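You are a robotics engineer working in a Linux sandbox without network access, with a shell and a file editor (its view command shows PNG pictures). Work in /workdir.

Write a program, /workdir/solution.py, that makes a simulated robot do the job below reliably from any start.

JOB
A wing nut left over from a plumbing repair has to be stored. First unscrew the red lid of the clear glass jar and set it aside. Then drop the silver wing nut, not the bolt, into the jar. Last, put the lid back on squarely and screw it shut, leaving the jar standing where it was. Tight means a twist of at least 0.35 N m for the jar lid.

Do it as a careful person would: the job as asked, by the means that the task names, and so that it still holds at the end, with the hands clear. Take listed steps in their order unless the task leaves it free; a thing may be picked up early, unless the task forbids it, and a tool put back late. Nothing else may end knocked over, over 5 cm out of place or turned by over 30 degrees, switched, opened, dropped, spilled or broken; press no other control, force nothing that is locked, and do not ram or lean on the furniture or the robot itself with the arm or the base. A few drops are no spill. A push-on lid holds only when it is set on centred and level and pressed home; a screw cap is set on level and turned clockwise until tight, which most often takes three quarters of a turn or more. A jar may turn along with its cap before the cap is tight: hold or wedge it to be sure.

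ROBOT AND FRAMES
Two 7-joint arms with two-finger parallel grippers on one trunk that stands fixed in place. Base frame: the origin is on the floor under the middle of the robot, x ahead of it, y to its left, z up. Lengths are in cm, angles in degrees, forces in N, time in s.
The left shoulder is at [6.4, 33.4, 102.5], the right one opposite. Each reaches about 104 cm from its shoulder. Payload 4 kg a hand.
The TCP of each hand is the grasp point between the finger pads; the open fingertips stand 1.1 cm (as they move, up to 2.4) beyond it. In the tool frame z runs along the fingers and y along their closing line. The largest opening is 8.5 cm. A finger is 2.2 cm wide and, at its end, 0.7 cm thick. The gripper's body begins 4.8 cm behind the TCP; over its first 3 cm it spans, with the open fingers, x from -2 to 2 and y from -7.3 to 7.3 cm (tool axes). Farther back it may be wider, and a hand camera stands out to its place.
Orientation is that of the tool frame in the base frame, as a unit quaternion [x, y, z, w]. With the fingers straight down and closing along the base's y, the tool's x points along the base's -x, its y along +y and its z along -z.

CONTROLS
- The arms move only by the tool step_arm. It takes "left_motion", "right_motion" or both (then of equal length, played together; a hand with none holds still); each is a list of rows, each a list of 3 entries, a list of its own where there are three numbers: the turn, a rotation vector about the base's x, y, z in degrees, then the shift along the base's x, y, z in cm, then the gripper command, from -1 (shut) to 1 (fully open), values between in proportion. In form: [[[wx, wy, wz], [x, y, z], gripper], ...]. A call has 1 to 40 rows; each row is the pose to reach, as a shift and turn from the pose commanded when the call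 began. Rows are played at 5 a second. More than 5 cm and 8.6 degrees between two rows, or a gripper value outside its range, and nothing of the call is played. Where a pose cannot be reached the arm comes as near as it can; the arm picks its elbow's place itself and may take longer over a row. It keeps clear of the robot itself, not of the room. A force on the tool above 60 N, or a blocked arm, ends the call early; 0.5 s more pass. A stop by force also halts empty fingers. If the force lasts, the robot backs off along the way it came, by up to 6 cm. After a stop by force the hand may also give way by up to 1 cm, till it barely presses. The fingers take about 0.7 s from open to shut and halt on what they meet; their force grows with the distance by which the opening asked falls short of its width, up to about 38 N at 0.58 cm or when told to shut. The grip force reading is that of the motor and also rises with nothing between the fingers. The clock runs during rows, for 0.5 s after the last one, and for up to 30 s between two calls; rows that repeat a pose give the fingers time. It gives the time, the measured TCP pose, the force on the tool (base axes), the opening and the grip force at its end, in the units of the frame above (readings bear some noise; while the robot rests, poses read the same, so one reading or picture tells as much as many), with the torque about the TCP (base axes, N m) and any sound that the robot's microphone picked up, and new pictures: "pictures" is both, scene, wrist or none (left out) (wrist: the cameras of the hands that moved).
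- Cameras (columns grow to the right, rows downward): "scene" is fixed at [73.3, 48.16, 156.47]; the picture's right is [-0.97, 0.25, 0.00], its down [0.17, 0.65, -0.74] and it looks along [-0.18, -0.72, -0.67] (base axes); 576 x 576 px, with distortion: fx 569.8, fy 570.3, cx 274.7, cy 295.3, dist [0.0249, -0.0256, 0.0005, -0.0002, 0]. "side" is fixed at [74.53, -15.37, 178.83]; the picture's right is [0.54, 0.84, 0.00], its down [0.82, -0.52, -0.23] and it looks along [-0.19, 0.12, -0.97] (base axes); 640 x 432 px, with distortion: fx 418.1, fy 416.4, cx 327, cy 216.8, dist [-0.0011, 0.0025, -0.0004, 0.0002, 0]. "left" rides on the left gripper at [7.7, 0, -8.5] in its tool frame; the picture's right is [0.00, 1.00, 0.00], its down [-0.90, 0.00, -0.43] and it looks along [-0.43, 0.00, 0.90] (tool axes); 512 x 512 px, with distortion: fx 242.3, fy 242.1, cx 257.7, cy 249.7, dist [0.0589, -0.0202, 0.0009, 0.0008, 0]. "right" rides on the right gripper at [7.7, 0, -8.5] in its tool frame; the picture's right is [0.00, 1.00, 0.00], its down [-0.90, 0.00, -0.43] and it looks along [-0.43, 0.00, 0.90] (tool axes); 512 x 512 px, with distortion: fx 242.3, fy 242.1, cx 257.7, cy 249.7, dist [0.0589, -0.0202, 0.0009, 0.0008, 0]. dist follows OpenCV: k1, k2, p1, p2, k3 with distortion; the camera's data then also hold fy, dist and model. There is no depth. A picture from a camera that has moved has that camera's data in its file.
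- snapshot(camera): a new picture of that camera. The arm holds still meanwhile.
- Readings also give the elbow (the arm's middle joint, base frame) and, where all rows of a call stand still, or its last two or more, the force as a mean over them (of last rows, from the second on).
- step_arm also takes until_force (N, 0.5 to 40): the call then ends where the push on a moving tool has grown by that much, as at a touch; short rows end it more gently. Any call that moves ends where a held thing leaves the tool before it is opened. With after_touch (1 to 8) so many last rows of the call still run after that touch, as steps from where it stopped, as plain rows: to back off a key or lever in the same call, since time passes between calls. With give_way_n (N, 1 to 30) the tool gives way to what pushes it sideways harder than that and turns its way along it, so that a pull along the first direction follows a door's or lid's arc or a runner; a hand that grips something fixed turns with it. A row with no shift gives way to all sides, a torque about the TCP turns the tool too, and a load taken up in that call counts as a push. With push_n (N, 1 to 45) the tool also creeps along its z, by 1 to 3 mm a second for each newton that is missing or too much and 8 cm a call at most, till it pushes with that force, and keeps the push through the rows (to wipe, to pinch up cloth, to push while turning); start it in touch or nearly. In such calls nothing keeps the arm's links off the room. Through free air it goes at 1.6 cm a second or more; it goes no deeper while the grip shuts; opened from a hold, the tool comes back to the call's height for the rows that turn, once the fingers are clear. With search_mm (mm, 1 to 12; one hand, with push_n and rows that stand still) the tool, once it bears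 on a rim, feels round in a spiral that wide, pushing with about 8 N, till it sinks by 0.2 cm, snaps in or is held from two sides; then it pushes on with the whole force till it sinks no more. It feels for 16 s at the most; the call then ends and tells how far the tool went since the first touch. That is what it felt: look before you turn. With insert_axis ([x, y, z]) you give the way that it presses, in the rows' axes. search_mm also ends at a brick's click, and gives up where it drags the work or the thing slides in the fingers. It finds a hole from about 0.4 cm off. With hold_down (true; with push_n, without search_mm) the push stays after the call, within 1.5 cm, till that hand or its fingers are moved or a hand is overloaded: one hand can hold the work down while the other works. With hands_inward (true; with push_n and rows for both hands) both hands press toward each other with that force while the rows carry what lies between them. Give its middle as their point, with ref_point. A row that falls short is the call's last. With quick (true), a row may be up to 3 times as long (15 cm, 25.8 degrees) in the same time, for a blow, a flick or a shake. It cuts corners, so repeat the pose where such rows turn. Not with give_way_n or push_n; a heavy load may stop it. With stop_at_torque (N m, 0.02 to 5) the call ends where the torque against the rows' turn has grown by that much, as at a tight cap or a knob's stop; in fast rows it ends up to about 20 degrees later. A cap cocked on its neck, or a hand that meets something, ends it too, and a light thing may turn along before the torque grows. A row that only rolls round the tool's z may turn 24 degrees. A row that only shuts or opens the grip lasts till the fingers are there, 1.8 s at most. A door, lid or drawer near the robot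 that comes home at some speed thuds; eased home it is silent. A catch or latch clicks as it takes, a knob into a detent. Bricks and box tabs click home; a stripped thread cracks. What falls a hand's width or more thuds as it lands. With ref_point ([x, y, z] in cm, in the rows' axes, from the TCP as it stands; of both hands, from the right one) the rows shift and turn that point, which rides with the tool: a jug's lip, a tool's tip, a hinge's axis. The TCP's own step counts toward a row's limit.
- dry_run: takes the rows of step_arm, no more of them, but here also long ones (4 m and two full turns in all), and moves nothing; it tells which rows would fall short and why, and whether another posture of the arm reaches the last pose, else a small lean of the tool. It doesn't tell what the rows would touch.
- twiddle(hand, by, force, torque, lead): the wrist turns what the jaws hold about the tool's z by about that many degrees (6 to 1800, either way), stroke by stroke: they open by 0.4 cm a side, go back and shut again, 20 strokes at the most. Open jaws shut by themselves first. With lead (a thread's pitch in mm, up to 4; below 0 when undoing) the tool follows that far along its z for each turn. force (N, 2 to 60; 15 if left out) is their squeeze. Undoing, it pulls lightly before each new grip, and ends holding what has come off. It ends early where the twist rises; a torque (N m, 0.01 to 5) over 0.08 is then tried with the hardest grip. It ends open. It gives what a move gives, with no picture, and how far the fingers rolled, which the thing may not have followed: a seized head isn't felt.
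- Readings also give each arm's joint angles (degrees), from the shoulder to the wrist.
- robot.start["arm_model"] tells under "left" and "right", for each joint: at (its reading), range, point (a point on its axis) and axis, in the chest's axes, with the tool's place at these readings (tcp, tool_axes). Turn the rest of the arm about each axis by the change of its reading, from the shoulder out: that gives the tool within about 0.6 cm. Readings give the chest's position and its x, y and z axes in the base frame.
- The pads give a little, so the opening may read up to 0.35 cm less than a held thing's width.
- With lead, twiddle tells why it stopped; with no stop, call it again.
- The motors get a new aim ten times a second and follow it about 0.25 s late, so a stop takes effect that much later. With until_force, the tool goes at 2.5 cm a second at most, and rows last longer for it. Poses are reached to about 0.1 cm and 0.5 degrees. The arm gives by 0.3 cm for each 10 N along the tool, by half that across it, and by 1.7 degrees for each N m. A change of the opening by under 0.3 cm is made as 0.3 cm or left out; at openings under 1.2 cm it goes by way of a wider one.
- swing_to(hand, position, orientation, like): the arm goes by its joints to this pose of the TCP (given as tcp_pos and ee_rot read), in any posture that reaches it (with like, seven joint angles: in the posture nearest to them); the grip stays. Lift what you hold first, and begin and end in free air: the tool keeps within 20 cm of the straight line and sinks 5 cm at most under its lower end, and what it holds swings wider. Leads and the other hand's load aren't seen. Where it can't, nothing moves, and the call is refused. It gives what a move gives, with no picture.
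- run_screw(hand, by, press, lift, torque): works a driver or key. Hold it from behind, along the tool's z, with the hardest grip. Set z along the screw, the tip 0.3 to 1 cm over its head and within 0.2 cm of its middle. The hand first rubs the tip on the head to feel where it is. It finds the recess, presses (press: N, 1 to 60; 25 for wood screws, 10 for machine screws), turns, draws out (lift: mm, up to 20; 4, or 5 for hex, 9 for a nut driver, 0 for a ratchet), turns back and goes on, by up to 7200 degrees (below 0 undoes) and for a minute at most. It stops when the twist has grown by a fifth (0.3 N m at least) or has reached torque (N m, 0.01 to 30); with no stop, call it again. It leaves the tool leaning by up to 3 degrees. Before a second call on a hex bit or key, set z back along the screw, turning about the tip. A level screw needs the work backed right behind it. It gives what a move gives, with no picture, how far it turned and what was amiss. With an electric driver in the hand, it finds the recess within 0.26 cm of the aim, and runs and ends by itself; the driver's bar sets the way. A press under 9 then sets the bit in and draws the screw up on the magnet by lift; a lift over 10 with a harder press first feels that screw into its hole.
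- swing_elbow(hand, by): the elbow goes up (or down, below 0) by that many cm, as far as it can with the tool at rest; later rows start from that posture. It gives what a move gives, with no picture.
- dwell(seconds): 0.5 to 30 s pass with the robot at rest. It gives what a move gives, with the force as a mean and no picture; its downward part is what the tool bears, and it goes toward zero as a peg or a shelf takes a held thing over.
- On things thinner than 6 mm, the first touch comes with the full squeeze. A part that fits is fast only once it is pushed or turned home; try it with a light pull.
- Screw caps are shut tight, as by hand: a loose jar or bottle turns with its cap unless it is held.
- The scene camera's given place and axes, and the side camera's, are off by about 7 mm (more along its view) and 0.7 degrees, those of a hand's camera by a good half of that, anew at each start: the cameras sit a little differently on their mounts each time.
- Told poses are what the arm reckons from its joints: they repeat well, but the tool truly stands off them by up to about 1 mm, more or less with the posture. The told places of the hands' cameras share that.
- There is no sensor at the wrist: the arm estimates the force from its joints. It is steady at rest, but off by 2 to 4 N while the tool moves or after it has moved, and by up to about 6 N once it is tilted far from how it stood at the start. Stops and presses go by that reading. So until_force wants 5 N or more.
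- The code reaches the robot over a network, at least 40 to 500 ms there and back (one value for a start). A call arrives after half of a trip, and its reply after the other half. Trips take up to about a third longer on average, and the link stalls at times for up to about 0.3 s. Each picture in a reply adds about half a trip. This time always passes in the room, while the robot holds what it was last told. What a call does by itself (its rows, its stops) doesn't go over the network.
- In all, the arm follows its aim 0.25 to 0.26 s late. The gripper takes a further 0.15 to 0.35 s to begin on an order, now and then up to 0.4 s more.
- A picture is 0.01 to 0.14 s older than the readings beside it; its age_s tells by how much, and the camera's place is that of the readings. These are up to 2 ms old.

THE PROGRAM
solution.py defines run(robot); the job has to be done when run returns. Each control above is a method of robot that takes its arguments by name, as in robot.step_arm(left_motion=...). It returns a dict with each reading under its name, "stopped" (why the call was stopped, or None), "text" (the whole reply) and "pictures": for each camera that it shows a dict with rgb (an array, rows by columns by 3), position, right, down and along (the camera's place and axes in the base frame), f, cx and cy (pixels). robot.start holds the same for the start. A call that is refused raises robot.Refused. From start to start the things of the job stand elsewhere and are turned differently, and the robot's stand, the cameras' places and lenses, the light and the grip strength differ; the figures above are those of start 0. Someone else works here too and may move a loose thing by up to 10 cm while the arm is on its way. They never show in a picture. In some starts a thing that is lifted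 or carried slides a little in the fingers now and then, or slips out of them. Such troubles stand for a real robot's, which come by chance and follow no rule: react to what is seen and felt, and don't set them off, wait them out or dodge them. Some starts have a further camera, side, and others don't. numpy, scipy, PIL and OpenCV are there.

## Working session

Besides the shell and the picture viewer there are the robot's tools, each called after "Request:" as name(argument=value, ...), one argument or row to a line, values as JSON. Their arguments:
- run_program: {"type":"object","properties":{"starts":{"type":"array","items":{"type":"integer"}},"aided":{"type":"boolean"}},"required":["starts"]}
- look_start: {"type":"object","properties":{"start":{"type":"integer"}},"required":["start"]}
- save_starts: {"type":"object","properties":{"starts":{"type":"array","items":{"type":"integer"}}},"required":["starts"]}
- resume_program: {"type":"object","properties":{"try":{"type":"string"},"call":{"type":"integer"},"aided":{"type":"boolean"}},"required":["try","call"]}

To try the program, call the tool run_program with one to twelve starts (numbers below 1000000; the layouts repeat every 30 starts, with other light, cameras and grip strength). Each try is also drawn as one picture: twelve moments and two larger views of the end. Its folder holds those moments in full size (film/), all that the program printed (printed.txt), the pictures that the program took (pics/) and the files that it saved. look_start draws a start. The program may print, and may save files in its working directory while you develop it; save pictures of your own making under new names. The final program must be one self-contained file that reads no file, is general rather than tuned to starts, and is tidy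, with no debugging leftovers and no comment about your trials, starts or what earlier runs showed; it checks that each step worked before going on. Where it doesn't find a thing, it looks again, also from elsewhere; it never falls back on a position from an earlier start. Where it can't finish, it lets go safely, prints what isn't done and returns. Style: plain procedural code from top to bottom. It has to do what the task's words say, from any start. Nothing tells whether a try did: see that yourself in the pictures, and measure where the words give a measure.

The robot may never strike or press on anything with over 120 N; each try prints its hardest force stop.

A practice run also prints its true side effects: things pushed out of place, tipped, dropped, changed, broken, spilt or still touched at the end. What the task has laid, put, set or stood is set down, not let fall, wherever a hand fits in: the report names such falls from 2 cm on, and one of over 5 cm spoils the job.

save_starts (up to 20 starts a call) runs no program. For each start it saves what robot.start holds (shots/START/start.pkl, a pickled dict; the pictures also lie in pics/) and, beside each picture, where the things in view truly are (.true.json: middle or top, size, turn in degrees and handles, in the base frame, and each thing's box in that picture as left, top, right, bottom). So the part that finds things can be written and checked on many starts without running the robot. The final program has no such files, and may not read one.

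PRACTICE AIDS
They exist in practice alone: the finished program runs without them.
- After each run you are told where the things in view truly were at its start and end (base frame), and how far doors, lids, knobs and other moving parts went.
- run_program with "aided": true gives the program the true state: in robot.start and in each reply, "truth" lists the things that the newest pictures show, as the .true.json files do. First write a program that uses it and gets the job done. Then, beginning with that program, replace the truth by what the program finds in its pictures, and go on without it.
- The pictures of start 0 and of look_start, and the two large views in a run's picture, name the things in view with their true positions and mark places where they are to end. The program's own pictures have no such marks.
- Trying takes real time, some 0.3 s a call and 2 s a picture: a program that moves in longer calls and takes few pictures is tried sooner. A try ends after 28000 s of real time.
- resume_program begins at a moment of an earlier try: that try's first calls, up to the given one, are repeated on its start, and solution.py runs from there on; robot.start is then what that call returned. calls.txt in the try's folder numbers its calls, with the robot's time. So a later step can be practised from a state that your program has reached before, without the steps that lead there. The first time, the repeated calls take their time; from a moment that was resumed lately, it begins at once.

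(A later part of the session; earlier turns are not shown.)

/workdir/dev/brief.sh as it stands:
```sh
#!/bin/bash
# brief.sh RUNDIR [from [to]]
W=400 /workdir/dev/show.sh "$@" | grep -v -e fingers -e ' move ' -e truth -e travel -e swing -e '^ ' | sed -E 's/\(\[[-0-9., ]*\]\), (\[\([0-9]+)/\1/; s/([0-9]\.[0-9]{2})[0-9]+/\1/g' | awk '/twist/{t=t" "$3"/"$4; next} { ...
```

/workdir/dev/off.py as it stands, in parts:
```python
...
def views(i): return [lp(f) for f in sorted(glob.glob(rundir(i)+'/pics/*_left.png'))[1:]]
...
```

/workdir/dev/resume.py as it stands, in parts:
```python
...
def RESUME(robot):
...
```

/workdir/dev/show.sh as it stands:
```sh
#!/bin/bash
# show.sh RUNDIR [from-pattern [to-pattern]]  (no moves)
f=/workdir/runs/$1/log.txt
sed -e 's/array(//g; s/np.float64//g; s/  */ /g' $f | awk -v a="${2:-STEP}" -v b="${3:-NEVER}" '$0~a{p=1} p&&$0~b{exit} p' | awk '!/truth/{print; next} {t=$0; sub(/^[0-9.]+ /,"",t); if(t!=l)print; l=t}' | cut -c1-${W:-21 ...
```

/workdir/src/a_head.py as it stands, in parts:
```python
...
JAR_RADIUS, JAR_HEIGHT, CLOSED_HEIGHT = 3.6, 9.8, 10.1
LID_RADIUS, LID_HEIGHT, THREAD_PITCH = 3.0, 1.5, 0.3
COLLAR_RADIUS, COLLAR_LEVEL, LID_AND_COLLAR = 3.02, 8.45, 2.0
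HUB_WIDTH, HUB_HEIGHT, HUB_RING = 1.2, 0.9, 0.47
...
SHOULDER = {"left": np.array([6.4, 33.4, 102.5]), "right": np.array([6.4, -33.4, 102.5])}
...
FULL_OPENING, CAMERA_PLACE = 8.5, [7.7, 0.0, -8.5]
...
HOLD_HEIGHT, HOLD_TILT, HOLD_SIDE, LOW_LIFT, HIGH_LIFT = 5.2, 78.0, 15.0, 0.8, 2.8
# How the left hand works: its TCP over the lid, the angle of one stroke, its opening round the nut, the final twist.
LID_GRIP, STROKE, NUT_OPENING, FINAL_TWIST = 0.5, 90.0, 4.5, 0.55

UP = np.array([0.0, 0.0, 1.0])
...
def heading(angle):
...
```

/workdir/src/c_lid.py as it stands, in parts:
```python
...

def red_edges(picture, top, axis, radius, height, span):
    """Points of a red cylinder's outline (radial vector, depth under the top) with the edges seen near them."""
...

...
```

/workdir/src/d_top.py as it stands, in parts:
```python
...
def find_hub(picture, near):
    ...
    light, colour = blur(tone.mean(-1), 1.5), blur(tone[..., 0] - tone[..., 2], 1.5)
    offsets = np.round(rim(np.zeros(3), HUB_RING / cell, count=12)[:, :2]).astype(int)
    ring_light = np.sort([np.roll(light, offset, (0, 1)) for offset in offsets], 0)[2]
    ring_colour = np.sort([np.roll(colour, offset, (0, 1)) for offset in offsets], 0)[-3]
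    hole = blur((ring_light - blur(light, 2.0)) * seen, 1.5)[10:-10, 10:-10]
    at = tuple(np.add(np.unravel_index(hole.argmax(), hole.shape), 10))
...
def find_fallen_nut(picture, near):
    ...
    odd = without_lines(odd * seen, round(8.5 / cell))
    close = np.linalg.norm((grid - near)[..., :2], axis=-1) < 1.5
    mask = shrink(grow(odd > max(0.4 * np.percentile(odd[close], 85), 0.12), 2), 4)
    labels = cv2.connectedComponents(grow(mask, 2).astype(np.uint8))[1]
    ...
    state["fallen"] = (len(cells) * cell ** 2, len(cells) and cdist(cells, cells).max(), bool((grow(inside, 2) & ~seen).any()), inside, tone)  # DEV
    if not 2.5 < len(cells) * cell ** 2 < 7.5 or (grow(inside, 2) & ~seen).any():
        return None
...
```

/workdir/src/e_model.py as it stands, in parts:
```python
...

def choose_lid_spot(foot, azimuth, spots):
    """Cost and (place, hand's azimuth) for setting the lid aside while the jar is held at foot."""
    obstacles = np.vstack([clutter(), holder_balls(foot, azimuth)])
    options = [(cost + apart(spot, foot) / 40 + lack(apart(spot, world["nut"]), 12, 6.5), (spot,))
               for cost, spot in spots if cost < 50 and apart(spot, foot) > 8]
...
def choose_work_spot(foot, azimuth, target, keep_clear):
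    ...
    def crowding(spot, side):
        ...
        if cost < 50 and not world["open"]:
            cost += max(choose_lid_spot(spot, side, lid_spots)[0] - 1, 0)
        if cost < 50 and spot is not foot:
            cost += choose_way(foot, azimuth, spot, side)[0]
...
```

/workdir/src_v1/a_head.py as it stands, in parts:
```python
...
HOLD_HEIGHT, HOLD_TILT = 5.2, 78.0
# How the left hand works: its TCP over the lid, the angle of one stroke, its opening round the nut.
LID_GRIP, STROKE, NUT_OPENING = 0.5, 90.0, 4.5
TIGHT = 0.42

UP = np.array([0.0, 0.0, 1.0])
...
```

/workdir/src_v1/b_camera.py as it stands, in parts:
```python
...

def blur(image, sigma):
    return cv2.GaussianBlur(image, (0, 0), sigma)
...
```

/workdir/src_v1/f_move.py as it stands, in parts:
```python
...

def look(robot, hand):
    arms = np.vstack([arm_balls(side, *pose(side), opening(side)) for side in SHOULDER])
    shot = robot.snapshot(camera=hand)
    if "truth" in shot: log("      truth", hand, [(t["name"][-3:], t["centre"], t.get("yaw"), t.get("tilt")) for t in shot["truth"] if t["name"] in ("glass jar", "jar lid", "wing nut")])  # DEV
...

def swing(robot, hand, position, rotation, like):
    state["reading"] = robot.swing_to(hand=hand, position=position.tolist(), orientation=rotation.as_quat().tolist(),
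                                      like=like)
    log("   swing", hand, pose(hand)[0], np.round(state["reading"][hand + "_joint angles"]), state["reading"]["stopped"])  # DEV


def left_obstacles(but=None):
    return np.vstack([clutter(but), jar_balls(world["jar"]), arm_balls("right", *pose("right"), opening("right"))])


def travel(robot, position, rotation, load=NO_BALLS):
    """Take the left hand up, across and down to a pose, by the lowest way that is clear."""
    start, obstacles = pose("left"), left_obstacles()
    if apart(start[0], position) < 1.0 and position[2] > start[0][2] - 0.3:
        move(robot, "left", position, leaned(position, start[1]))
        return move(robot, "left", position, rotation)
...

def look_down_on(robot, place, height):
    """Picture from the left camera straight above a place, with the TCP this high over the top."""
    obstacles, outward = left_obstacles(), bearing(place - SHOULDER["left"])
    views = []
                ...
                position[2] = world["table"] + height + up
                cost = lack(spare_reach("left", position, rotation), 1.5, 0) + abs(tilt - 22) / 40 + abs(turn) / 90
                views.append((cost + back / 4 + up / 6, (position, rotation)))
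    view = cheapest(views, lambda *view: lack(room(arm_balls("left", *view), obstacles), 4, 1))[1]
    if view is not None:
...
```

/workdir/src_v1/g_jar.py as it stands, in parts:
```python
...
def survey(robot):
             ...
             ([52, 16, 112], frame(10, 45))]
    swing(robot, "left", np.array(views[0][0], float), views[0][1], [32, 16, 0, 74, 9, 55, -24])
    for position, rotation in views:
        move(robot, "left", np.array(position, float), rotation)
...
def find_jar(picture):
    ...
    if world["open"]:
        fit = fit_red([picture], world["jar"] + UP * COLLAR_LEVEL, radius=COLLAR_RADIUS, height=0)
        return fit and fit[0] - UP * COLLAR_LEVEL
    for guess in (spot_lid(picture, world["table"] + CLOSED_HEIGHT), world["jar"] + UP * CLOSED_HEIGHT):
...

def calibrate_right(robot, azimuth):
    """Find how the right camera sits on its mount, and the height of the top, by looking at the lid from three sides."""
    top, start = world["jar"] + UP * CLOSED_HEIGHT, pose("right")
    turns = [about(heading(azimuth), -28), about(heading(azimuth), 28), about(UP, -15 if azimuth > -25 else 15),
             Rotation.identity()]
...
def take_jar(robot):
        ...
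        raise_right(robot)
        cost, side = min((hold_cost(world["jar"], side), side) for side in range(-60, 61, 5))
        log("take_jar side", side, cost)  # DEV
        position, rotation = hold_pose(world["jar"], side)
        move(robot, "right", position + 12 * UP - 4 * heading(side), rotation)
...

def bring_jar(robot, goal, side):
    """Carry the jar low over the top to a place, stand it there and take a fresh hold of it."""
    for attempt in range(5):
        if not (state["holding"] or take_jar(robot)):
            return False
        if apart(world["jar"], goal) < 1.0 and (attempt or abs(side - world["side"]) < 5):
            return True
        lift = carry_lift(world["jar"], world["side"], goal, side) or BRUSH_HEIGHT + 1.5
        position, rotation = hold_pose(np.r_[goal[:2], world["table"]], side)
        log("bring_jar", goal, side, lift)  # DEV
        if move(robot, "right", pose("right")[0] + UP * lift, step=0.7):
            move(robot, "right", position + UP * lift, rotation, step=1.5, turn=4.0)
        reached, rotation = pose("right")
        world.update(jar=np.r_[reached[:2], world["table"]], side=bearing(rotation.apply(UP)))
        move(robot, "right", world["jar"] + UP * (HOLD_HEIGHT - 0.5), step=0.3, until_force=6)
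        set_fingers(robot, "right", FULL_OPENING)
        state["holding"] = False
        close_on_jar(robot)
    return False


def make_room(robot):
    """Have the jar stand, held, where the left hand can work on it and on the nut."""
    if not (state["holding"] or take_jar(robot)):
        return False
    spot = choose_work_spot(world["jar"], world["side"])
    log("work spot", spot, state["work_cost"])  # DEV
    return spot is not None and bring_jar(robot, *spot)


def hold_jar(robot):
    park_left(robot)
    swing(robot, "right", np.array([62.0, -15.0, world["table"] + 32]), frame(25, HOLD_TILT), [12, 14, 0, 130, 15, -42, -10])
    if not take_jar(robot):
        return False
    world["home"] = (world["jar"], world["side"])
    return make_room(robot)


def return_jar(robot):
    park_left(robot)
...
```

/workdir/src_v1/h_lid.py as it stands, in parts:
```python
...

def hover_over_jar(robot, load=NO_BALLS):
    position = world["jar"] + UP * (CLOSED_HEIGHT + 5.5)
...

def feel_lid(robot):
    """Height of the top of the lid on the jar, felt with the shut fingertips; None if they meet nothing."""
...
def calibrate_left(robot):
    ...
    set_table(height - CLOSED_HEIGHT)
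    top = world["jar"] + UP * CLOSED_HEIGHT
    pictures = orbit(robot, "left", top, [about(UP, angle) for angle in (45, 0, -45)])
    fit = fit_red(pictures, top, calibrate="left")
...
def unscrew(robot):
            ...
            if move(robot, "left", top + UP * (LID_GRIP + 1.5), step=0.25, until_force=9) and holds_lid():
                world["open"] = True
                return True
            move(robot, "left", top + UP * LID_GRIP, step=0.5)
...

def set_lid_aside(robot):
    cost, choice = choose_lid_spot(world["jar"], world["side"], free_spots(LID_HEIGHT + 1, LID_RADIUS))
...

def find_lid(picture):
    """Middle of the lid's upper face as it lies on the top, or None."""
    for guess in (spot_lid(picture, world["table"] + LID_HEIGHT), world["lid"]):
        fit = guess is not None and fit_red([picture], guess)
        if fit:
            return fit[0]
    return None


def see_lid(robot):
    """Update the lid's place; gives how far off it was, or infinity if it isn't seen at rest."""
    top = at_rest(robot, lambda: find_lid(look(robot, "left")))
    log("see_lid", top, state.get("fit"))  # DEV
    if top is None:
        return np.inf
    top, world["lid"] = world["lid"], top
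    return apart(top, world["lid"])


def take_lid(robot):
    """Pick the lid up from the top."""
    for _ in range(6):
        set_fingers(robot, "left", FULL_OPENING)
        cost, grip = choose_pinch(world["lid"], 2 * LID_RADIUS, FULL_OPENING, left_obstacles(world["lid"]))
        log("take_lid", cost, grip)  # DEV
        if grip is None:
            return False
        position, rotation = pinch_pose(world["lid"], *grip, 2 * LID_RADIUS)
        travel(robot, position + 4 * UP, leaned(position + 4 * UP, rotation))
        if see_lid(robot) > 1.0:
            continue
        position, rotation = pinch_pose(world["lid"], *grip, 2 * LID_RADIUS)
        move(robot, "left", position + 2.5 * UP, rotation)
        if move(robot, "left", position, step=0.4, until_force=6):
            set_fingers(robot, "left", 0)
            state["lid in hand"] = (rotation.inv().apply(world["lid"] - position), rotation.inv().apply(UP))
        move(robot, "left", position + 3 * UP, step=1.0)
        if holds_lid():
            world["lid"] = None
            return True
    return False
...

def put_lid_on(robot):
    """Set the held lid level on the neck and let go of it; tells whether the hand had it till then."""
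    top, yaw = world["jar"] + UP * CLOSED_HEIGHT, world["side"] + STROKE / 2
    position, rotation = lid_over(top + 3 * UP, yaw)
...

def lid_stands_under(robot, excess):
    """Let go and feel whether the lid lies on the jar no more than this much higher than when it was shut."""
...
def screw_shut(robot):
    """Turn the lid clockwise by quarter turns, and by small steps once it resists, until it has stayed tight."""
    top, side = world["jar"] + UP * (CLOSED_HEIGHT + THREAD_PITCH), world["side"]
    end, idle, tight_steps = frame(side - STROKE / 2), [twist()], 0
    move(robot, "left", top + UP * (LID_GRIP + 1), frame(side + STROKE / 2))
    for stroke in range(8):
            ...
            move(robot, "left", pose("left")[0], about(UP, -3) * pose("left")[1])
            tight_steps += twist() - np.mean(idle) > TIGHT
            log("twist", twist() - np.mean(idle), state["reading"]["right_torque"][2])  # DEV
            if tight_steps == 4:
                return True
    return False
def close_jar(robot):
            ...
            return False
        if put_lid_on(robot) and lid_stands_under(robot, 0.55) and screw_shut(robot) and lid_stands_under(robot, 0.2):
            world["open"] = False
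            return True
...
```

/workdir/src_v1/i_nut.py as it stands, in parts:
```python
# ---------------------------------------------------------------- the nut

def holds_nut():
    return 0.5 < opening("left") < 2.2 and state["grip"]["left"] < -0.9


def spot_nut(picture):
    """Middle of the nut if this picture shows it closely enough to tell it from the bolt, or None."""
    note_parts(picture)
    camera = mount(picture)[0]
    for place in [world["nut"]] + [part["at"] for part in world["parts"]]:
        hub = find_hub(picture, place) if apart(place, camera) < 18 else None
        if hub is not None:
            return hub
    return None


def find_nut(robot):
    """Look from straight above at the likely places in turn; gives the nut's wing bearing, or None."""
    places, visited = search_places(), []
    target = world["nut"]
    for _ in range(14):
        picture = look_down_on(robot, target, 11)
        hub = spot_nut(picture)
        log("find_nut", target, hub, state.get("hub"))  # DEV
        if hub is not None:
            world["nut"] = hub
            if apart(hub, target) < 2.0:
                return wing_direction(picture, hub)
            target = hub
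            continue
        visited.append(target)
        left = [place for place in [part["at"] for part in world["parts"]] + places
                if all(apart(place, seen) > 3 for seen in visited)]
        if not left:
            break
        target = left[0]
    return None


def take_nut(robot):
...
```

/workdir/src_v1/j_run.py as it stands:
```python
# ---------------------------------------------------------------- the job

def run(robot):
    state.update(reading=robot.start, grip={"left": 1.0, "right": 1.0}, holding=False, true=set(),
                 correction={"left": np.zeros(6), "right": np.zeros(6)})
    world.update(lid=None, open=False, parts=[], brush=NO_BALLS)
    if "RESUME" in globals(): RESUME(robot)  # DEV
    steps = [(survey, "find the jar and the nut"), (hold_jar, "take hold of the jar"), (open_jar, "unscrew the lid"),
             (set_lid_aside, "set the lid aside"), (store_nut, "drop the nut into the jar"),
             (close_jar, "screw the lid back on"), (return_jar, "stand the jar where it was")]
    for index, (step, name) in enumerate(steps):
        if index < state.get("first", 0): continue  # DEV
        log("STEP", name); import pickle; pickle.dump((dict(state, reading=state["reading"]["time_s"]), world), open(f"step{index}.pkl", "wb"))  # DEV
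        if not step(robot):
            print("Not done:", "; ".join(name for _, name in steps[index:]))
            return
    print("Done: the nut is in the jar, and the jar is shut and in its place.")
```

```bash
cd /workdir; python3 - <<'E'
def edit(p, *pairs):
    s=open(p).read()
    for a,b in pairs:
        assert s.count(a)==1,(p,a,s.count(a))
        s=s.replace(a,b)
    open(p,'w').write(s)
def span(p,a,b,new):
    s=open(p).read(); i=s.index(a); j=s.index(b,i) if b else len(s)
    open(p,'w').write(s[:i]+new+s[j:])

edit('src/a_head.py',
('''# How the left hand works: its TCP over the lid, the angle of one stroke, its opening round the nut, the final twist.
LID_GRIP, STROKE, NUT_OPENING, FINAL_TWIST = 0.5, 90.0, 4.5, 0.55
''','''# How the left hand works: its TCP over the lid, the angle of one stroke, its opening round the nut.
LID_GRIP, STROKE, NUT_OPENING = 0.5, 90.0, 4.5
TIGHT = 0.35
'''))

edit('src/b_camera.py',
('''def blur(image, sigma):''','''def round_about(values, radius):
    """For each cell, the values at twelve places on a circle round it, in rising order."""
    offsets = np.round([radius * heading(angle)[:2] for angle in range(0, 360, 30)]).astype(int)
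    return np.sort([np.roll(values, offset, (0, 1)) for offset in offsets], 0)


def blur(image, sigma):'''))

edit('src/c_lid.py',
('''def red_edges(''','''def spot_collar(picture):
    """Rough middle of the open jar's collar: the place near the jar that best has a red ring of that size round it."""
    cell = 0.15
    grid = level_grid(world["jar"] - 15, world["jar"] + 15, world["table"] + COLLAR_LEVEL, cell)
    image, seen = from_above(picture, grid)
    red = blur(redness(image) * seen, 1.0)
    inner, ring, outer = [round_about(red, (COLLAR_RADIUS + extra) / cell) for extra in (-1.5, -0.15, 0.7)]
    score = np.minimum(ring - np.maximum(inner[6], outer[6]), 30).sum(0)
    return grid[np.unravel_index(score.argmax(), score.shape)]


def red_edges('''))

edit('src/d_top.py',
('''    offsets = np.round(rim(np.zeros(3), HUB_RING / cell, count=12)[:, :2]).astype(int)
    ring_light = np.sort([np.roll(light, offset, (0, 1)) for offset in offsets], 0)[2]
    ring_colour = np.sort([np.roll(colour, offset, (0, 1)) for offset in offsets], 0)[-3]
''','''    ring_light, ring_colour = round_about(light, HUB_RING / cell)[2], round_about(colour, HUB_RING / cell)[-3]
'''),
('''    close = np.linalg.norm((grid - near)[..., :2], axis=-1) < 1.5
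''','''    distance = np.linalg.norm((grid - near)[..., :2], axis=-1)
    close = distance < distance.min() + 1.5
'''),
('''    if not 2.5 < len(cells) * cell ** 2 < 7.5 or''','''    if not 3.3 < len(cells) * cell ** 2 < 7.5 or'''))

edit('src/e_model.py',
('''def choose_lid_spot(foot, azimuth, spots):
    """Cost and (place, hand's azimuth) for setting the lid aside while the jar is held at foot."""
    obstacles = np.vstack([clutter(), holder_balls(foot, azimuth)])
''','''def choose_lid_spot(foot, obstacles, spots):
    """Cost and (place, hand's azimuth) for setting the lid aside while the jar stands at foot."""
'''),
('''            cost += max(choose_lid_spot(spot, side, lid_spots)[0] - 1, 0)
''','''            obstacles = np.vstack([clutter(), holder_balls(spot, side) + [0, 0, 0, 0.6]])
            cost += max(choose_lid_spot(spot, obstacles, lid_spots)[0] - 1, 0)
'''))

edit('src/f_move.py',
('''def look(robot, hand):
    arms = np.vstack([arm_balls(side, *pose(side), opening(side)) for side in SHOULDER])
''','''def present_balls(hand):
    return arm_balls(hand, *pose(hand), opening(hand), elbow=state["reading"][hand + "_elbow"])


def look(robot, hand):
    arms = np.vstack([present_balls("left"), present_balls("right")])
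'''),
('''arm_balls("right", *pose("right"), opening("right"))])''','''present_balls("right")])'''),
('''def look_down_on(robot, place, height):
    """Picture from the left camera straight above a place, with the TCP this high over the top."""
''','''def look_down_on(robot, place, height, turned=0):
    """Picture from the left camera straight above a place, with the TCP this high over the top and so far turned."""
'''),
('''                cost = lack(spare_reach("left", position, rotation), 1.5, 0) + abs(tilt - 22) / 40 + abs(turn) / 90
                views.append((cost + back / 4 + up / 6, (position, rotation)))
''','''                cost = abs(tilt - 22) / 40 + abs(turn - turned) / 90 + back / 4 + up / 6
                views.append((cost + lack(spare_reach("left", position, rotation), 1.5, 0), (position, rotation)))
'''))
span('src/f_move.py','def swing(','def left_obstacles','''def swing(robot, hand, position, rotation, like):
    """Swing an arm into its working posture, farther out to its own side if need be."""
    for outward in (0, 6, 12):
        place = [position[0], position[1] + outward * np.sign(SHOULDER[hand][1]), position[2]]
        try:
            state["reading"] = robot.swing_to(hand=hand, position=[float(value) for value in place],
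                                              orientation=rotation.as_quat().tolist(), like=like)
        except robot.Refused:
            continue
        log("   swing", hand, pose(hand)[0], np.round(state["reading"][hand + "_joint angles"]), state["reading"]["stopped"])  # DEV
        return True
    return False


''')

edit('src/g_jar.py',
('''    swing(robot, "left", np.array(views[0][0], float), views[0][1], [32, 16, 0, 74, 9, 55, -24])
''','''    if not swing(robot, "left", *views[0], like=[32, 16, 0, 74, 9, 55, -24]):
        return False
'''),
('''        fit = fit_red([picture], world["jar"] + UP * COLLAR_LEVEL, radius=COLLAR_RADIUS, height=0)
''','''        fit = fit_red([picture], spot_collar(picture), radius=COLLAR_RADIUS, height=0)
'''),
('''        cost, side = min((hold_cost(world["jar"], side), side) for side in range(-60, 61, 5))
        log("take_jar side", side, cost)  # DEV
''','''        side = min(range(-60, 61, 5), key=lambda side: hold_cost(world["jar"], side) + abs(side - world["side"]) / 40)
        log("take_jar side", side, hold_cost(world["jar"], side))  # DEV
'''),
('''    top, start = world["jar"] + UP * CLOSED_HEIGHT, pose("right")
''','''    top = world["jar"] + UP * CLOSED_HEIGHT
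'''),
('''def calibrate_right(''','''def withdraw_right(robot):
    """Take the right hand well away from the jar."""
    park_left(robot)
    raise_right(robot)
    move(robot, "right", np.array([60.0, -28.0, world["table"] + 32]), frame(0, HOLD_TILT))


def calibrate_right('''))
span('src/g_jar.py','def bring_jar(',None,'''def bring_jar(robot, goal, side):
    """Carry the jar low over the top to a place, stand it there and take a fresh hold of it."""
    for attempt in range(6):
        if not (state["holding"] or take_jar(robot)):
            return False
        if apart(world["jar"], goal) < 1.0 and (attempt or abs(side - world["side"]) < 5):
            return True
        cost, way = choose_way(world["jar"], world["side"], np.r_[goal[:2], world["table"]], side)
        log("bring_jar", goal, side, cost, way)  # DEV
        if way is None:
            return False
        via, via_side, lift = way
        height = pose("right")[0][2] + lift
        for place, azimuth in ((pose("right")[0], world["side"]), (via, via_side), (goal, side)):
            if not move(robot, "right", np.r_[place[:2], height], frame(azimuth, HOLD_TILT), step=1.0, turn=4.0):
                break
        reached, rotation = pose("right")
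        world.update(jar=np.r_[reached[:2], world["table"]], side=bearing(rotation.apply(UP)))
        move(robot, "right", world["jar"] + UP * (HOLD_HEIGHT - 0.5), step=0.3, until_force=6)
        set_fingers(robot, "right", FULL_OPENING)
        state["holding"] = False
        close_on_jar(robot)
    return False


def make_room(robot, target, keep_clear):
    """Have the jar stand, held, where the left hand can work on it and get at a target."""
    if not (state["holding"] or take_jar(robot)):
        return False
    spot = choose_work_spot(world["jar"], world["side"], target, keep_clear)
    log("work spot", spot, state["work_cost"])  # DEV
    return spot is not None and bring_jar(robot, *spot)


def hold_jar(robot):
    park_left(robot)
    ready = [62, -15, world["table"] + 32], frame(25, HOLD_TILT)
    if not (swing(robot, "right", *ready, like=[12, 14, 0, 130, 15, -42, -10]) and take_jar(robot)):
        return False
    world["home"] = (world["jar"], world["side"])
    return make_room(robot, world["nut"], room_for_nut())


def return_jar(robot):
    park_left(robot)
    if not bring_jar(robot, *world["home"]):
        return False
    raise_right(robot)
    move(robot, "right", pose("right")[0] + 8 * UP - 6 * heading(world["side"]))
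    see_jar(robot, "right")
    return apart(world["jar"], world["home"][0]) < 2


def hover_over_jar(robot):
    position = world["jar"] + UP * (CLOSED_HEIGHT + 5.5)
    return travel(robot, position, leaned(position, frame(world["side"])))


# ---------------------------------------------------------------- picking low things up and laying them down

def tries_at(place):
    """Azimuths of the grips that have been tried on the thing lying at this place."""
    return [azimuth for at, azimuth in world["tries"] if apart(at, place) < 1.5]


def reach_for(robot, middle, width, opened, long_way=None):
    """Bring the open left hand over a low thing and give the grip to take it with.

    Where the jar or the right hand leave no room, move those instead and give None.
    """
    tried = tries_at(middle)
    cost, grip = choose_pinch(middle, width, opened, left_obstacles(middle), long_way, tried)
    log("reach_for", middle, long_way, cost, grip, tried)  # DEV
    if state.pop("force room", False): cost = 50  # DEV
    if cost < 50 and len(tried) < 3 and state["holding"]:
        world["tries"].append((middle, grip[0]))
        set_fingers(robot, "left", opened)
        position, rotation = pinch_pose(middle, *grip, width)
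        travel(robot, position + 4 * UP, leaned(position + 4 * UP, rotation))
        return grip
    world["tries"] = []
    cost, grip = choose_pinch(middle, width, opened, clutter(middle), long_way)
    if cost < 50:
        park_left(robot)
        make_room(robot, middle, arm_balls("left", *pinch_pose(middle, *grip, width), opened))
        hover_over_jar(robot)
        see_jar(robot, "left")
    return None


def pinch(robot, middle, grip, width):
    """Go down round a low thing, shut the fingers and lift; notes where its middle and its axis are in the hand."""
    position, rotation = pinch_pose(middle, *grip, width)
    move(robot, "left", position + 2.5 * UP, rotation)
    if move(robot, "left", position, step=0.4, until_force=6):
        set_fingers(robot, "left", 0)
    move(robot, "left", position + 3 * UP, step=1.0)
    state["taken at"] = (position, rotation)
    state["in hand"] = (rotation.inv().apply(middle - position), rotation.inv().apply(UP))


def put_down(robot, position, rotation, load):
    """Lower what the left hand holds at a pose until it touches, let go and rise."""
    travel(robot, position + 2.5 * UP, leaned(position + 2.5 * UP, rotation), load)
    move(robot, "left", position - 0.8 * UP, rotation, step=0.3, until_force=6)
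    set_fingers(robot, "left", opening("left") + 2.6)
    move(robot, "left", position + 5 * UP, leaned(position + 5 * UP, rotation))


''')

span('src/h_lid.py','def hover_over_jar','def feel_lid','')
edit('src/h_lid.py',
('''                world["open"] = True
''','''                world["open"], state["taken at"] = True, (top + UP * LID_GRIP, pose("left")[1])
'''))
span('src/h_lid.py','def set_lid_aside','def lid_stands_under','''def find_lid(picture):
    """Middle of the lid's upper face as it lies on the top, or None."""
    for guess in (spot_lid(picture, world["table"] + LID_HEIGHT), world["lid"]):
        fit = guess is not None and fit_red([picture], guess, height=LID_HEIGHT)
        if fit:
            return fit[0]
    return None


def see_lid(robot):
    """Update the lid's place; gives how far off it was, or infinity if it isn't seen at rest."""
    top = at_rest(robot, lambda: find_lid(look(robot, "left")))
    log("see_lid", top, state.get("fit"))  # DEV
    if top is None:
        return np.inf
    top, world["lid"] = world["lid"], top
    return apart(top, world["lid"])


def locate_lid(robot):
    """Look for the lid on the top, first where it was last."""
    for place in [world["jar"] if world["lid"] is None else world["lid"]] + search_places():
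        top = find_lid(look_down_on(robot, place, 20))
        log("locate_lid", place, top, state.get("fit"))  # DEV
        if top is not None:
            world["lid"] = top
            return True
    return False


def set_lid_aside(robot):
    """Lay the lid on a free spot; should it fall back on the jar on the way, take it off again."""
    for _ in range(3):
        cost, choice = choose_lid_spot(world["jar"], left_obstacles(), free_spots(LID_HEIGHT + 1, LID_RADIUS))
        log("lid spot", cost, choice)  # DEV
        if choice is None:
            return False
        spot, yaw = choice
        put_down(robot, spot + UP * (LID_HEIGHT + LID_GRIP), frame(yaw), lid_load())
        world["lid"] = spot + UP * LID_HEIGHT
        if not np.isinf(see_lid(robot)):
            return True
        if feel_lid(robot) is None:
            return locate_lid(robot)
        world["lid"] = None
        if not unscrew(robot):
            return False
    return False


def take_lid(robot):
    """Pick the lid up from the top."""
    for _ in range(8):
        set_fingers(robot, "left", FULL_OPENING)
        if not locate_lid(robot):
            return False
        grip = reach_for(robot, world["lid"], 2 * LID_RADIUS, FULL_OPENING)
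        if grip is not None and see_lid(robot) < 1.0:
            pinch(robot, world["lid"], grip, 2 * LID_RADIUS)
            if holds_lid():
                world["lid"] = None
                return True
    return False


def held_lid(robot):
    """Middle of the held lid's upper face and its axis, in the tool's frame; None if it isn't seen there."""
    position, rotation = pose("left")
    top, axis = state["in hand"]
    fit = fit_red([look(robot, "left")], position + rotation.apply(top), (0.5, 0.5, 6.0), rotation.apply(axis),
                  height=LID_HEIGHT)
    log("held_lid", fit, state["fit"])  # DEV
    return fit and (rotation.inv().apply(fit[0] - position), rotation.inv().apply(fit[1]))


def lid_over(top, yaw):
    """The left hand's pose that has the held lid level, with the middle of its upper face at top."""
    offset, axis = state["in hand"]
    rotation = frame(yaw)
    rotation = Rotation.align_vectors([UP], [rotation.apply(axis)])[0] * rotation
    return top - rotation.apply(offset), rotation


def choose_lid_yaw(top):
    """The hand's azimuth from which the held lid is best set on the jar."""
    def cost(yaw):
        position, rotation = lid_over(top, yaw)
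        gap = room(arm_balls("left", position, rotation), present_balls("right"))
        spare = spare_reach("left", position + 2 * UP, rotation)
        return lack(spare, 0.5, -2) + lack(gap, 0.5, -2) + abs(yaw - world["side"] - STROKE / 2) / 90

    return min(range(-90, 91, 15), key=cost)


def put_lid_on(robot):
    """Set the held lid level on the neck, feeling for its seat if it lands on the rim."""
    top = world["jar"] + UP * CLOSED_HEIGHT
    yaw = choose_lid_yaw(top)
    position, rotation = lid_over(top + 3 * UP, yaw)
    travel(robot, position, leaned(position, rotation), lid_load())
    if not holds_lid():
        return
    state["in hand"] = held_lid(robot) or state["in hand"]
    move(robot, "left", *lid_over(top + 1.8 * UP, yaw))
    position, rotation = lid_over(top + THREAD_PITCH * UP, yaw)
    move(robot, "left", position - 0.5 * UP, rotation, step=0.15, until_force=6)
    log("lid contact", yaw, pose("left")[0] - position)  # DEV
    if pose("left")[0][2] > position[2] + 0.3:
        play(robot, "left", still("left", 10), push_n=6, search_mm=4, insert_axis=[0, 0, -1])
        log("lid search", pose("left")[0] - position, state["reading"]["stopped"])  # DEV


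''')
edit('src/h_lid.py',
('''    end, idle, tight_steps = frame(side - STROKE / 2), [twist()], 0
''','''    end, idle, surplus = frame(side - STROKE / 2), [twist()], 0.0
'''),
('''    """Turn the lid clockwise by quarter turns, and by small steps once it resists, until it has stayed tight."""
''','''    """Turn the lid clockwise by quarter turns, and by small steps once it resists.

    Single readings of the twist are noisy, so it ends only when several have added up to well over tight.
    """
'''),
('''            tight_steps += twist() - np.mean(idle) > TIGHT
''','''            surplus = max(surplus + twist() - np.mean(idle) - TIGHT, 0.0)
'''),
('''            if tight_steps == 4:
''','''            if surplus > 0.8:
'''),
('''        if put_lid_on(robot) and lid_stands_under(robot, 0.55) and screw_shut(robot) and lid_stands_under(robot, 0.2):
''','''        put_lid_on(robot)
        if lid_stands_under(robot, 0.55) and screw_shut(robot) and lid_stands_under(robot, 0.2):
'''))

open('src/i_nut.py','w').write('''# ---------------------------------------------------------------- the nut

def holds_nut():
    return 0.5 < opening("left") < 2.2 and state["grip"]["left"] < -0.9


def nut_load():
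    return balls_at(UP * 2.0, 2.0)


def spot_nut(picture):
    """Middle and long way of the nut if this picture shows it closely enough to tell it from the bolt, or None."""
    note_parts(picture)
    camera = mount(picture)[0]
    for place in [world["nut"]] + [part["at"] for part in world["parts"]]:
        hub = find_hub(picture, place) if apart(place, camera) < 18 and edge_distance(place) > 0 else None
        if hub is not None:
            world["others"] = [part["middle"] for part in world["parts"] if apart(part["middle"], hub) > 3]
            return hub, wing_direction(picture, hub)
    for part in unknown_parts():
        nut = find_fallen_nut(picture, part["middle"]) if apart(part["middle"], camera) < 18 else None
        if nut is not None and part["promise"] > 0.22:
            return nut
    return None


def unknown_parts():
    """The small parts, except those that lay there already when the nut was seen elsewhere."""
    return [part for part in world["parts"] if all(apart(part["middle"], other) > 1.5 for other in world["others"])]


def find_nut(robot):
    """Look from straight above at the likely places in turn; gives the bearing of the nut's long way, or None."""
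    for turned in (0, 60, -60):
        visited = []
        for _ in range(14):
            places = [world["nut"]] + [part["middle"] for part in unknown_parts()] + search_places()
            places = [place for place in places if all(apart(place, old) > 2 for old in visited)]
            if not places:
                break
            visited.append(places[0])
            nut = spot_nut(look_down_on(robot, places[0], 11, turned))
            log("find_nut", places[0], nut, state.get("hub"), state.get("fallen", ())[:3], [(p["middle"][:2].round(), round(float(p["promise"]), 2)) for p in world["parts"]])  # DEV
            if state.get("force hidden") and state["holding"] and not turned: nut = None  # DEV
            if nut is not None:
                world["nut"] = nut[0]
                if any(apart(nut[0], place) <= 2 for place in visited):
                    return nut[1]
        if state["holding"]:
            state.pop("force hidden", None)  # DEV
            withdraw_right(robot)
    return None


def take_nut(robot, long_way):
    """Pinch the nut across its long way, unless it is gone when the hand gets there; tells whether the hand has it."""
    nut = world["nut"]
    grip = reach_for(robot, nut, HUB_WIDTH, NUT_OPENING, long_way)
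    if grip is None:
        return False
    note_parts(look(robot, "left"))
    rest = [part for part in world["parts"] if apart(part["middle"], nut) > 1.8]
    log("hover", len(rest) < len(world["parts"]))  # DEV
    if len(rest) == len(world["parts"]) and len(tries_at(nut)) == 1:
        return False
    pinch(robot, nut, grip, HUB_WIDTH)
    log("pinched", opening("left"))  # DEV
    if holds_nut():
        world["parts"] = rest
    return holds_nut()


def drop_nut(robot):
    """Dip the nut into the jar's neck and let it go; if it meets the rim instead, lay it back."""
    rotation = frame(world["side"])
    position = world["jar"] + UP * (JAR_HEIGHT + fingertip(HUB_WIDTH))
    position -= rotation.apply([state["in hand"][0][0] / 2, 0, 0])
    travel(robot, position + 2.5 * UP, leaned(position + 2.5 * UP, rotation), nut_load())
    log("over the jar", opening("left"))  # DEV
    if holds_nut() and move(robot, "left", position - 1.2 * UP, rotation, step=0.4, until_force=6):
        set_fingers(robot, "left", opening("left") + 0.8)
        wait(robot)
    elif holds_nut():
        put_down(robot, *state["taken at"], nut_load())
    hover_over_jar(robot)


def jar_bottom(robot):
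    """Fine detail on the jar's bottom, seen down through its neck."""
    set_fingers(robot, "left", FULL_OPENING)
    picture = look_down_on(robot, world["jar"], 15)
    offsets = level_grid((-5, -5), (5, 5), HUB_HEIGHT, 0.15)
    image, seen = from_above(picture, world["jar"] + offsets)
    inside = seen & (np.linalg.norm(offsets[..., :2], axis=-1) < 3.0) & ~grow(red_mask(image), 4)
    return fine_detail(np.log(image.astype(np.float32) + 8), inside)


def store_nut(robot):
    """Fetch the nut and drop it in, until something new is seen on the jar's bottom."""
    for _ in range(10):
        empty = jar_bottom(robot)
        long_way = find_nut(robot)
        if long_way is None:
            return False
        if take_nut(robot, long_way):
            drop_nut(robot)
            change = (jar_bottom(robot) - empty).max()
            log("nut_in_jar", float(change), float(empty.max()))  # DEV
            if change > 0.1:
                return True
    return False


''')

open('src/j_run.py','w').write('''# ---------------------------------------------------------------- the job

def let_go(robot):
    """Put back what the left hand holds, stand the jar in its place if possible, and take both hands away."""
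    if "taken at" in state and (holds_lid() or holds_nut()):
        put_down(robot, *state["taken at"], lid_load())
    set_fingers(robot, "left", FULL_OPENING)
    if "home" in world and not return_jar(robot):
        raise_right(robot)


def attempt(step, robot):
    try:
        return step(robot)
    except robot.Refused as refusal:
        print("The robot refused a move:", refusal)
        return False


def run(robot):
    state.update(reading=robot.start, grip={"left": 1.0, "right": 1.0}, holding=False, true=set(),
                 correction={"left": np.zeros(6), "right": np.zeros(6)})
    world.update(lid=None, open=False, side=HOLD_SIDE, brush=NO_BALLS, parts=[], others=[], tries=[])
    if "RESUME" in globals(): RESUME(robot)  # DEV
    steps = [(survey, "find the jar and the nut"), (hold_jar, "take hold of the jar"), (open_jar, "unscrew the lid"),
             (set_lid_aside, "set the lid aside"), (store_nut, "drop the nut into the jar"),
             (close_jar, "screw the lid back on"), (return_jar, "stand the jar where it was")]
    for index, (step, name) in enumerate(steps):
        if index < state.get("first", 0): continue  # DEV
        log("STEP", name); import pickle; pickle.dump((dict(state, reading=state["reading"]["time_s"]), world), open(f"step{index}.pkl", "wb"))  # DEV
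        if "HOOK" in globals(): HOOK(robot, index)  # DEV
        if not attempt(step, robot):
            print("Not done:", "; ".join(name for _, name in steps[index:]))
            attempt(let_go, robot)
            return
    print("Done: the nut is in the jar, and the jar is shut and in its place.")
''')
E
bash dev/build.sh; python3 -m pyflakes solution.py 2>/dev/null | head; python3 dev/t6.py
```

```text
1439 solution.py
hover /017_start33/pics/082_left.png 1.8197824950220125
hover /017_start43/pics/062_left.png 2.878434810974802
{'high': 46, 'highmiss': 0, 'boltfalse': 2, 'bolt': 107, 'hubfalse': 0, 'hover': 37, 'hovermiss': 2} 46
err ang area len promise
[[  0.11 -25.62   4.26   3.24   0.27]
 [  0.17  -7.01   4.97   3.48   0.37]
 [  0.36  -0.92   5.65   3.89   0.49]
 [  0.64   6.     6.31   4.16   0.69]
 [  0.95  10.51   6.47   4.26   0.83]]
```

Request:
run_program(
  starts=[9,15,19,4,8],
)

```text
start 9: the program ran to its end; ended at 405 s after 211 calls; force stops 0; side effects: none; picture: runs/018_start9/film.png
truly, at the start (base frame, cm): glass jar middle [78.8, -12.6, 84.9], turned 2.0 degrees; wing nut middle [86.5, 0.4, 81.0], turned 162.0 degrees; parts jar top [78.8, -12.6, 80.4], turned 2.0 degrees
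truly, at the end (base frame, cm): glass jar middle [79.0, -12.8, 84.9], turned -1.0 degrees; wing nut middle [77.8, -13.2, 81.4], turned -164.0 degrees; parts jar top [79.0, -12.8, 80.4], turned -1.0 degrees; jar lid middle [79.0, -12.8, 89.4], turned 115.0 degrees; hand brush middle [73.7, -30.0, 83.9], turned -5.0 degrees; bolt middle [81.8, 14.0, 80.9], turned -90.0 degrees
truly, parts that move: left low cupboard door turns from 0 (shut) to 108 (open) degrees: 0 at the start, 0 to 0 on the way, 0 at the end
Done: the nut is in the jar, and the jar is shut and in its place.

start 15: the program ran to its end; ended at 351 s after 199 calls; force stops 0; side effects: none; picture: runs/018_start15/film.png
truly, at the start (base frame, cm): glass jar middle [74.8, 1.8, 84.9], turned -89.0 degrees; wing nut middle [58.4, 14.9, 81.0], turned -129.0 degrees; parts jar top [74.8, 1.8, 80.4], turned -89.0 degrees; jar lid middle [74.8, 1.8, 89.4], turned -89.0 degrees
truly, at the end (base frame, cm): glass jar middle [75.0, 1.7, 84.9], turned -91.0 degrees; wing nut middle [74.9, 1.7, 81.4], turned -157.0 degrees; parts jar top [75.0, 1.7, 80.4], turned -91.0 degrees; jar lid middle [75.0, 1.7, 89.4], turned 29.0 degrees; bolt middle [80.9, 9.0, 80.9], turned -90.0 degrees; hand brush middle [73.7, -35.0, 83.9], turned -5.0 degrees; folded quilt middle [67.4, 60.1, 79.7], its own corners [[42.8, 40.2, 78.9], [43.0, 40.1, 80.5], [91.9, 40.0, 80.1], [91.9, 40.0, 78.9]], 50% lying open
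truly, parts that move: left low cupboard door turns from 0 (shut) to 108 (open) degrees: 0 at the start, 0 to 0 on the way, 0 at the end
Done: the nut is in the jar, and the jar is shut and in its place.

start 19: the program ran to its end; ended at 394 s after 205 calls; force stops 0; side effects: none; picture: runs/018_start19/film.png
truly, at the start (base frame, cm): glass jar middle [91.2, -3.2, 84.9], turned 140.0 degrees; wing nut middle [66.9, 12.8, 81.0], turned -53.0 degrees; parts jar top [91.2, -3.2, 80.4], turned 140.0 degrees
truly, at the end (base frame, cm): glass jar middle [91.2, -3.5, 84.9], turned 134.0 degrees; wing nut middle [91.2, -2.5, 81.4], turned 30.0 degrees; parts jar top [91.2, -3.5, 80.4], turned 134.0 degrees; jar lid middle [91.2, -3.5, 89.4], turned -67.0 degrees; bolt middle [80.0, -0.1, 80.9], turned -90.0 degrees; hand brush middle [78.7, -30.0, 83.9], turned -5.0 degrees
truly, parts that move: left low cupboard door turns from 0 (shut) to 108 (open) degrees: 0 at the start, 0 to 0 on the way, 0 at the end
Done: the nut is in the jar, and the jar is shut and in its place.

start 4: the program ran to its end; ended at 372 s after 216 calls; force stops 0; side effects: none; picture: runs/018_start4/film.png
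truly, at the start (base frame, cm): glass jar middle [61.2, -17.4, 84.9], turned 57.0 degrees; wing nut middle [63.0, -9.7, 81.0], turned -157.0 degrees; parts jar top [61.2, -17.4, 80.4], turned 57.0 degrees; jar lid middle [61.2, -17.4, 89.4], turned 57.0 degrees
truly, at the end (base frame, cm): glass jar middle [61.2, -17.3, 84.9], turned 60.0 degrees; wing nut middle [60.0, -16.9, 81.5], turned 8.0 degrees; parts jar top [61.2, -17.3, 80.4], turned 60.0 degrees; jar lid middle [61.2, -17.3, 89.4], turned 156.0 degrees; hand brush middle [73.7, -30.0, 83.9], turned -5.0 degrees; bolt middle [75.0, 17.4, 80.9], turned -90.0 degrees
truly, parts that move: right low cupboard door turns from 0 (shut) to 108 (open) degrees: 0 at the start, 0 to 0 on the way, 0 at the end; left low cupboard door turns from 0 (shut) to 108 (open) degrees: 0 at the start, 0 to 0 on the way, 0 at the end
Done: the nut is in the jar, and the jar is shut and in its place.

start 8: the program ran to its end; ended at 317 s after 196 calls; force stops 0; side effects: none; picture: runs/018_start8/film.png
truly, at the start (base frame, cm): glass jar middle [71.9, -15.7, 84.9], turned -130.0 degrees; wing nut middle [74.6, -6.0, 81.0], turned 49.0 degrees; parts jar top [71.9, -15.7, 80.4], turned -130.0 degrees
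truly, at the end (base frame, cm): glass jar middle [72.0, -15.7, 84.9], turned -129.0 degrees; wing nut middle [71.3, -16.0, 81.4], turned 4.0 degrees; parts jar top [72.0, -15.7, 80.4], turned -129.0 degrees; jar lid middle [72.0, -15.7, 89.4], turned -23.0 degrees; hand brush middle [83.7, -35.0, 83.9], turned -5.0 degrees; bolt middle [80.1, 9.0, 80.9], turned -90.0 degrees
truly, parts that move: right low cupboard door turns from 0 (shut) to 108 (open) degrees: 0 at the start, 0 to 0 on the way, 0 at the end; left low cupboard door turns from 0 (shut) to 108 (open) degrees: 0 at the start, 0 to 0 on the way, 0 at the end
Done: the nut is in the jar, and the jar is shut and in its place.
```

```bash
cd /workdir; for i in 9 15; do echo == $i; W=230 bash dev/brief.sh 018_start$i "STEP drop" | cut -c1-230; done; echo == 19;  bash dev/brief.sh 018_start19 "work spot" "STEP unscrew"; for i in 19 4 8; do bash dev/brief.sh 018_start$i "lid contact" | grep -e twist -e feel -e contact -e close_on -e search| cut -c1-150; done
```

```text
== 9
175.5 STEP drop the nut into the jar
187.5 find_nut [86.38 0.61 80.91] ([86.38, 0.36, 80.94]), (162.0)) (1.48, 0.33) () [([87., -0.]), 1.51), ([82., 14.]), 0.08)]
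187.5 reach_for [86.38 0.36 80.94] 162.0 1.17 ((-22.44), 35) []
192.8 hover True
200.9 pinched 0.0
212.8 find_nut [86.38 0.36 80.94] None (0.0, -0.04) (0.63, (0.99), True) [([84., -7.]), 0.86), ([82., 14.]), 0.08)]
215.2 find_nut [83.52 -7.46 80.94] ([82.58, -7.13, 80.94]), (156.0)) (1.37, 0.33) (0.63, (0.99), True) [([83., -8.]), 1.4), ([82., 14.]), 0.08)]
215.2 reach_for [82.58 -7.14 80.94] 156.0 1.17 ((-28.01), 35) []
220.5 hover True
228.7 pinched 1.24
234.2 over the jar 1.24
252.6 nut_in_jar 0.38 0.1
252.6 STEP screw the lid back on
261.9 see_jar left [63.36 -0.52 80.04] [(72, 72)])
267.6 locate_lid [70.73 11.09 81.53] [70.86 11.09 81.54] [(72, 72)])
267.6 reach_for [70.86 11.09 81.54] None 0.0 ((-19.09), 0) []
275.8 see_lid [70.82 11.11 81.53] [(53, 72)])
290.2 held_lid ([63.32, -0.29, 93.15]), [-0.00, 0.01 , 0.99])) [(38, 38)])
296.0 lid contact 60 [-0.02 0.03 -0.03]
312.9 feel_lid False 90.44
324.9 stroke 0 left over 0.26 0.12 [-0.03, 0.12]
337.9 stroke 1 left over 0.26 0.08 [-0.03, 0.12, 0.08]
351.5 stroke 2 left over 15.67 -0.01 [-0.03, 0.12, 0.08]
   twist 0.38/0.1 0.48/-0.18 0.49/-0.12 0.54/-0.4 0.66/-0.39
374.9 feel_lid False 90.14
374.9 STEP stand the jar where it was
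380.3 bring_jar [ 78.77 -13.08 80.1 ] 15 0.0 ([74.91, -9.94 , 80.04]), 14.96, 0.8)
391.6 close_on_jar [ 78.96 -13.17 80.04] [ 78.8 -13.12 85.35] [(46, 46)])
404.2 see_jar right [ 79.16 -13.14 80.04] [(72, 72)])
== 15
158.5 STEP drop the nut into the jar
169.5 find_nut [58.58 14.91 81.33] ([58.38, 15.00, 80.91]), (51.0)) (1.01, 0.4) () [([59., 14.]), 0.58), ([ 56., -14.]), 0.21), ([81., 9.]), -0.0)]
169.5 reach_for [58.38 15.01 80.91] 51.0 0.33 ((40.51), 0) []
175.8 hover True
182.6 pinched 1.29
187.6 over the jar 1.29
203.9 nut_in_jar 0.39 0.09
203.9 STEP screw the lid back on
212.1 see_jar left [63.39 0.69 80.01] [(72, 72)])
217.0 locate_lid [70.6 10.79 81.5 ] [70.74 10.82 81.51] [(72, 72)])
217.0 reach_for [70.74 10.82 81.51] None 0.09 ((-9.33), 0) []
224.0 see_lid [70.6 10.88 81.5 ] [(63, 72)])
237.7 held_lid ([63.36, 1.00 , 93.07]), [0.00, 0.02, 0.99])) [(39, 39)])
242.8 lid contact 60 [-0.05 0.04 0.03]
258.1 feel_lid False 90.42
269.6 stroke 0 left over 0.16 0.18 [-0.2, 0.18]
283.5 stroke 1 left over 0.4 0.11 [-0.2, 0.18, 0.11]
295.3 stroke 2 left over 14.37 -0.23 [-0.2, 0.18, 0.11]
   twist 0.38/-0.18 0.43/-0.23 0.64/-0.33 0.57/-0.41
307.2 stroke 3 left over 87.93 -0.35 [-0.2, 0.18, 0.11]
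   twist 0.42/-0.3 0.69/-0.55
324.8 feel_lid False 90.11
324.8 STEP stand the jar where it was
329.6 bring_jar [74.75 1.63 79.96] 15 0.0 ([66.22 , 0.92 , 80.01]), 15.17, 0.8)
339.2 close_on_jar [74.82 1.6 80.01] [74.79 1.71 85.16] [(47, 47)])
350.1 see_jar right [74.96 1.69 80.01] [(72, 72)])
== 19
57.4 work spot ([65.21, -0.64, 79.97]), 15) 6.26
57.4 bring_jar [65.21 -0.65 79.98] 15 0.63 ([ 76.83, -13.98, 79.97]), 22.5, 0.8)
73.6 close_on_jar [65.36 -0.7 79.98] [65.2 -0.57 85.17] [(47, 47)])
254.8 lid contact 60 [-0.03 -0.02 0.87]
273.1 lid search [-0.36 -0.01 0.04] None
289.7 feel_lid False 90.49
   twist -0.05/0.04 0.08/0.05 0.1/0.06 -0.01/0.04 0.1/0.07 0.04/0.06
   twist 0.56/-0.42
   twist 0.21/0.02 0.66/-0.4 0.65/-0.43 0.97/-0.92
364.2 feel_lid False 90.17
382.3 close_on_jar [90.98 -3.69 80.07] [91.07 -3.47 86.05] [(48, 48)])
266.4 lid contact 60 [0.04 0.01 0.78]
270.5 lid search [-0.11 0.01 -0.13] stopped in row 10 (left hand): it sank and bears again, or is held from two sides; the commanded pose is now the m
284.5 feel_lid False 90.48
   twist 0.4/-0.46 0.53/-0.59 0.61/-0.66
   twist 0.23/-0.26 0.61/-0.54 1.09/-1.11
346.4 feel_lid False 90.19
361.1 close_on_jar [ 61.24 -17.33 80.06] [ 61.28 -17.41 85.26] [(46, 46)])
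222.3 lid contact 60 [ 0.04 -0.04 0.77]
226.5 lid search [-0.11 -0.02 -0.15] stopped in row 10 (left hand): it sank and bears again, or is held from two sides; the commanded pose is now the 
241.6 feel_lid False 90.44
   twist 0.47/-0.53 0.57/-0.58 0.63/-0.69 0.71/-0.74
292.6 feel_lid False 90.16
307.9 close_on_jar [ 71.98 -15.78 80.05] [ 72.05 -15.74 85.12] [(48, 48)])
```

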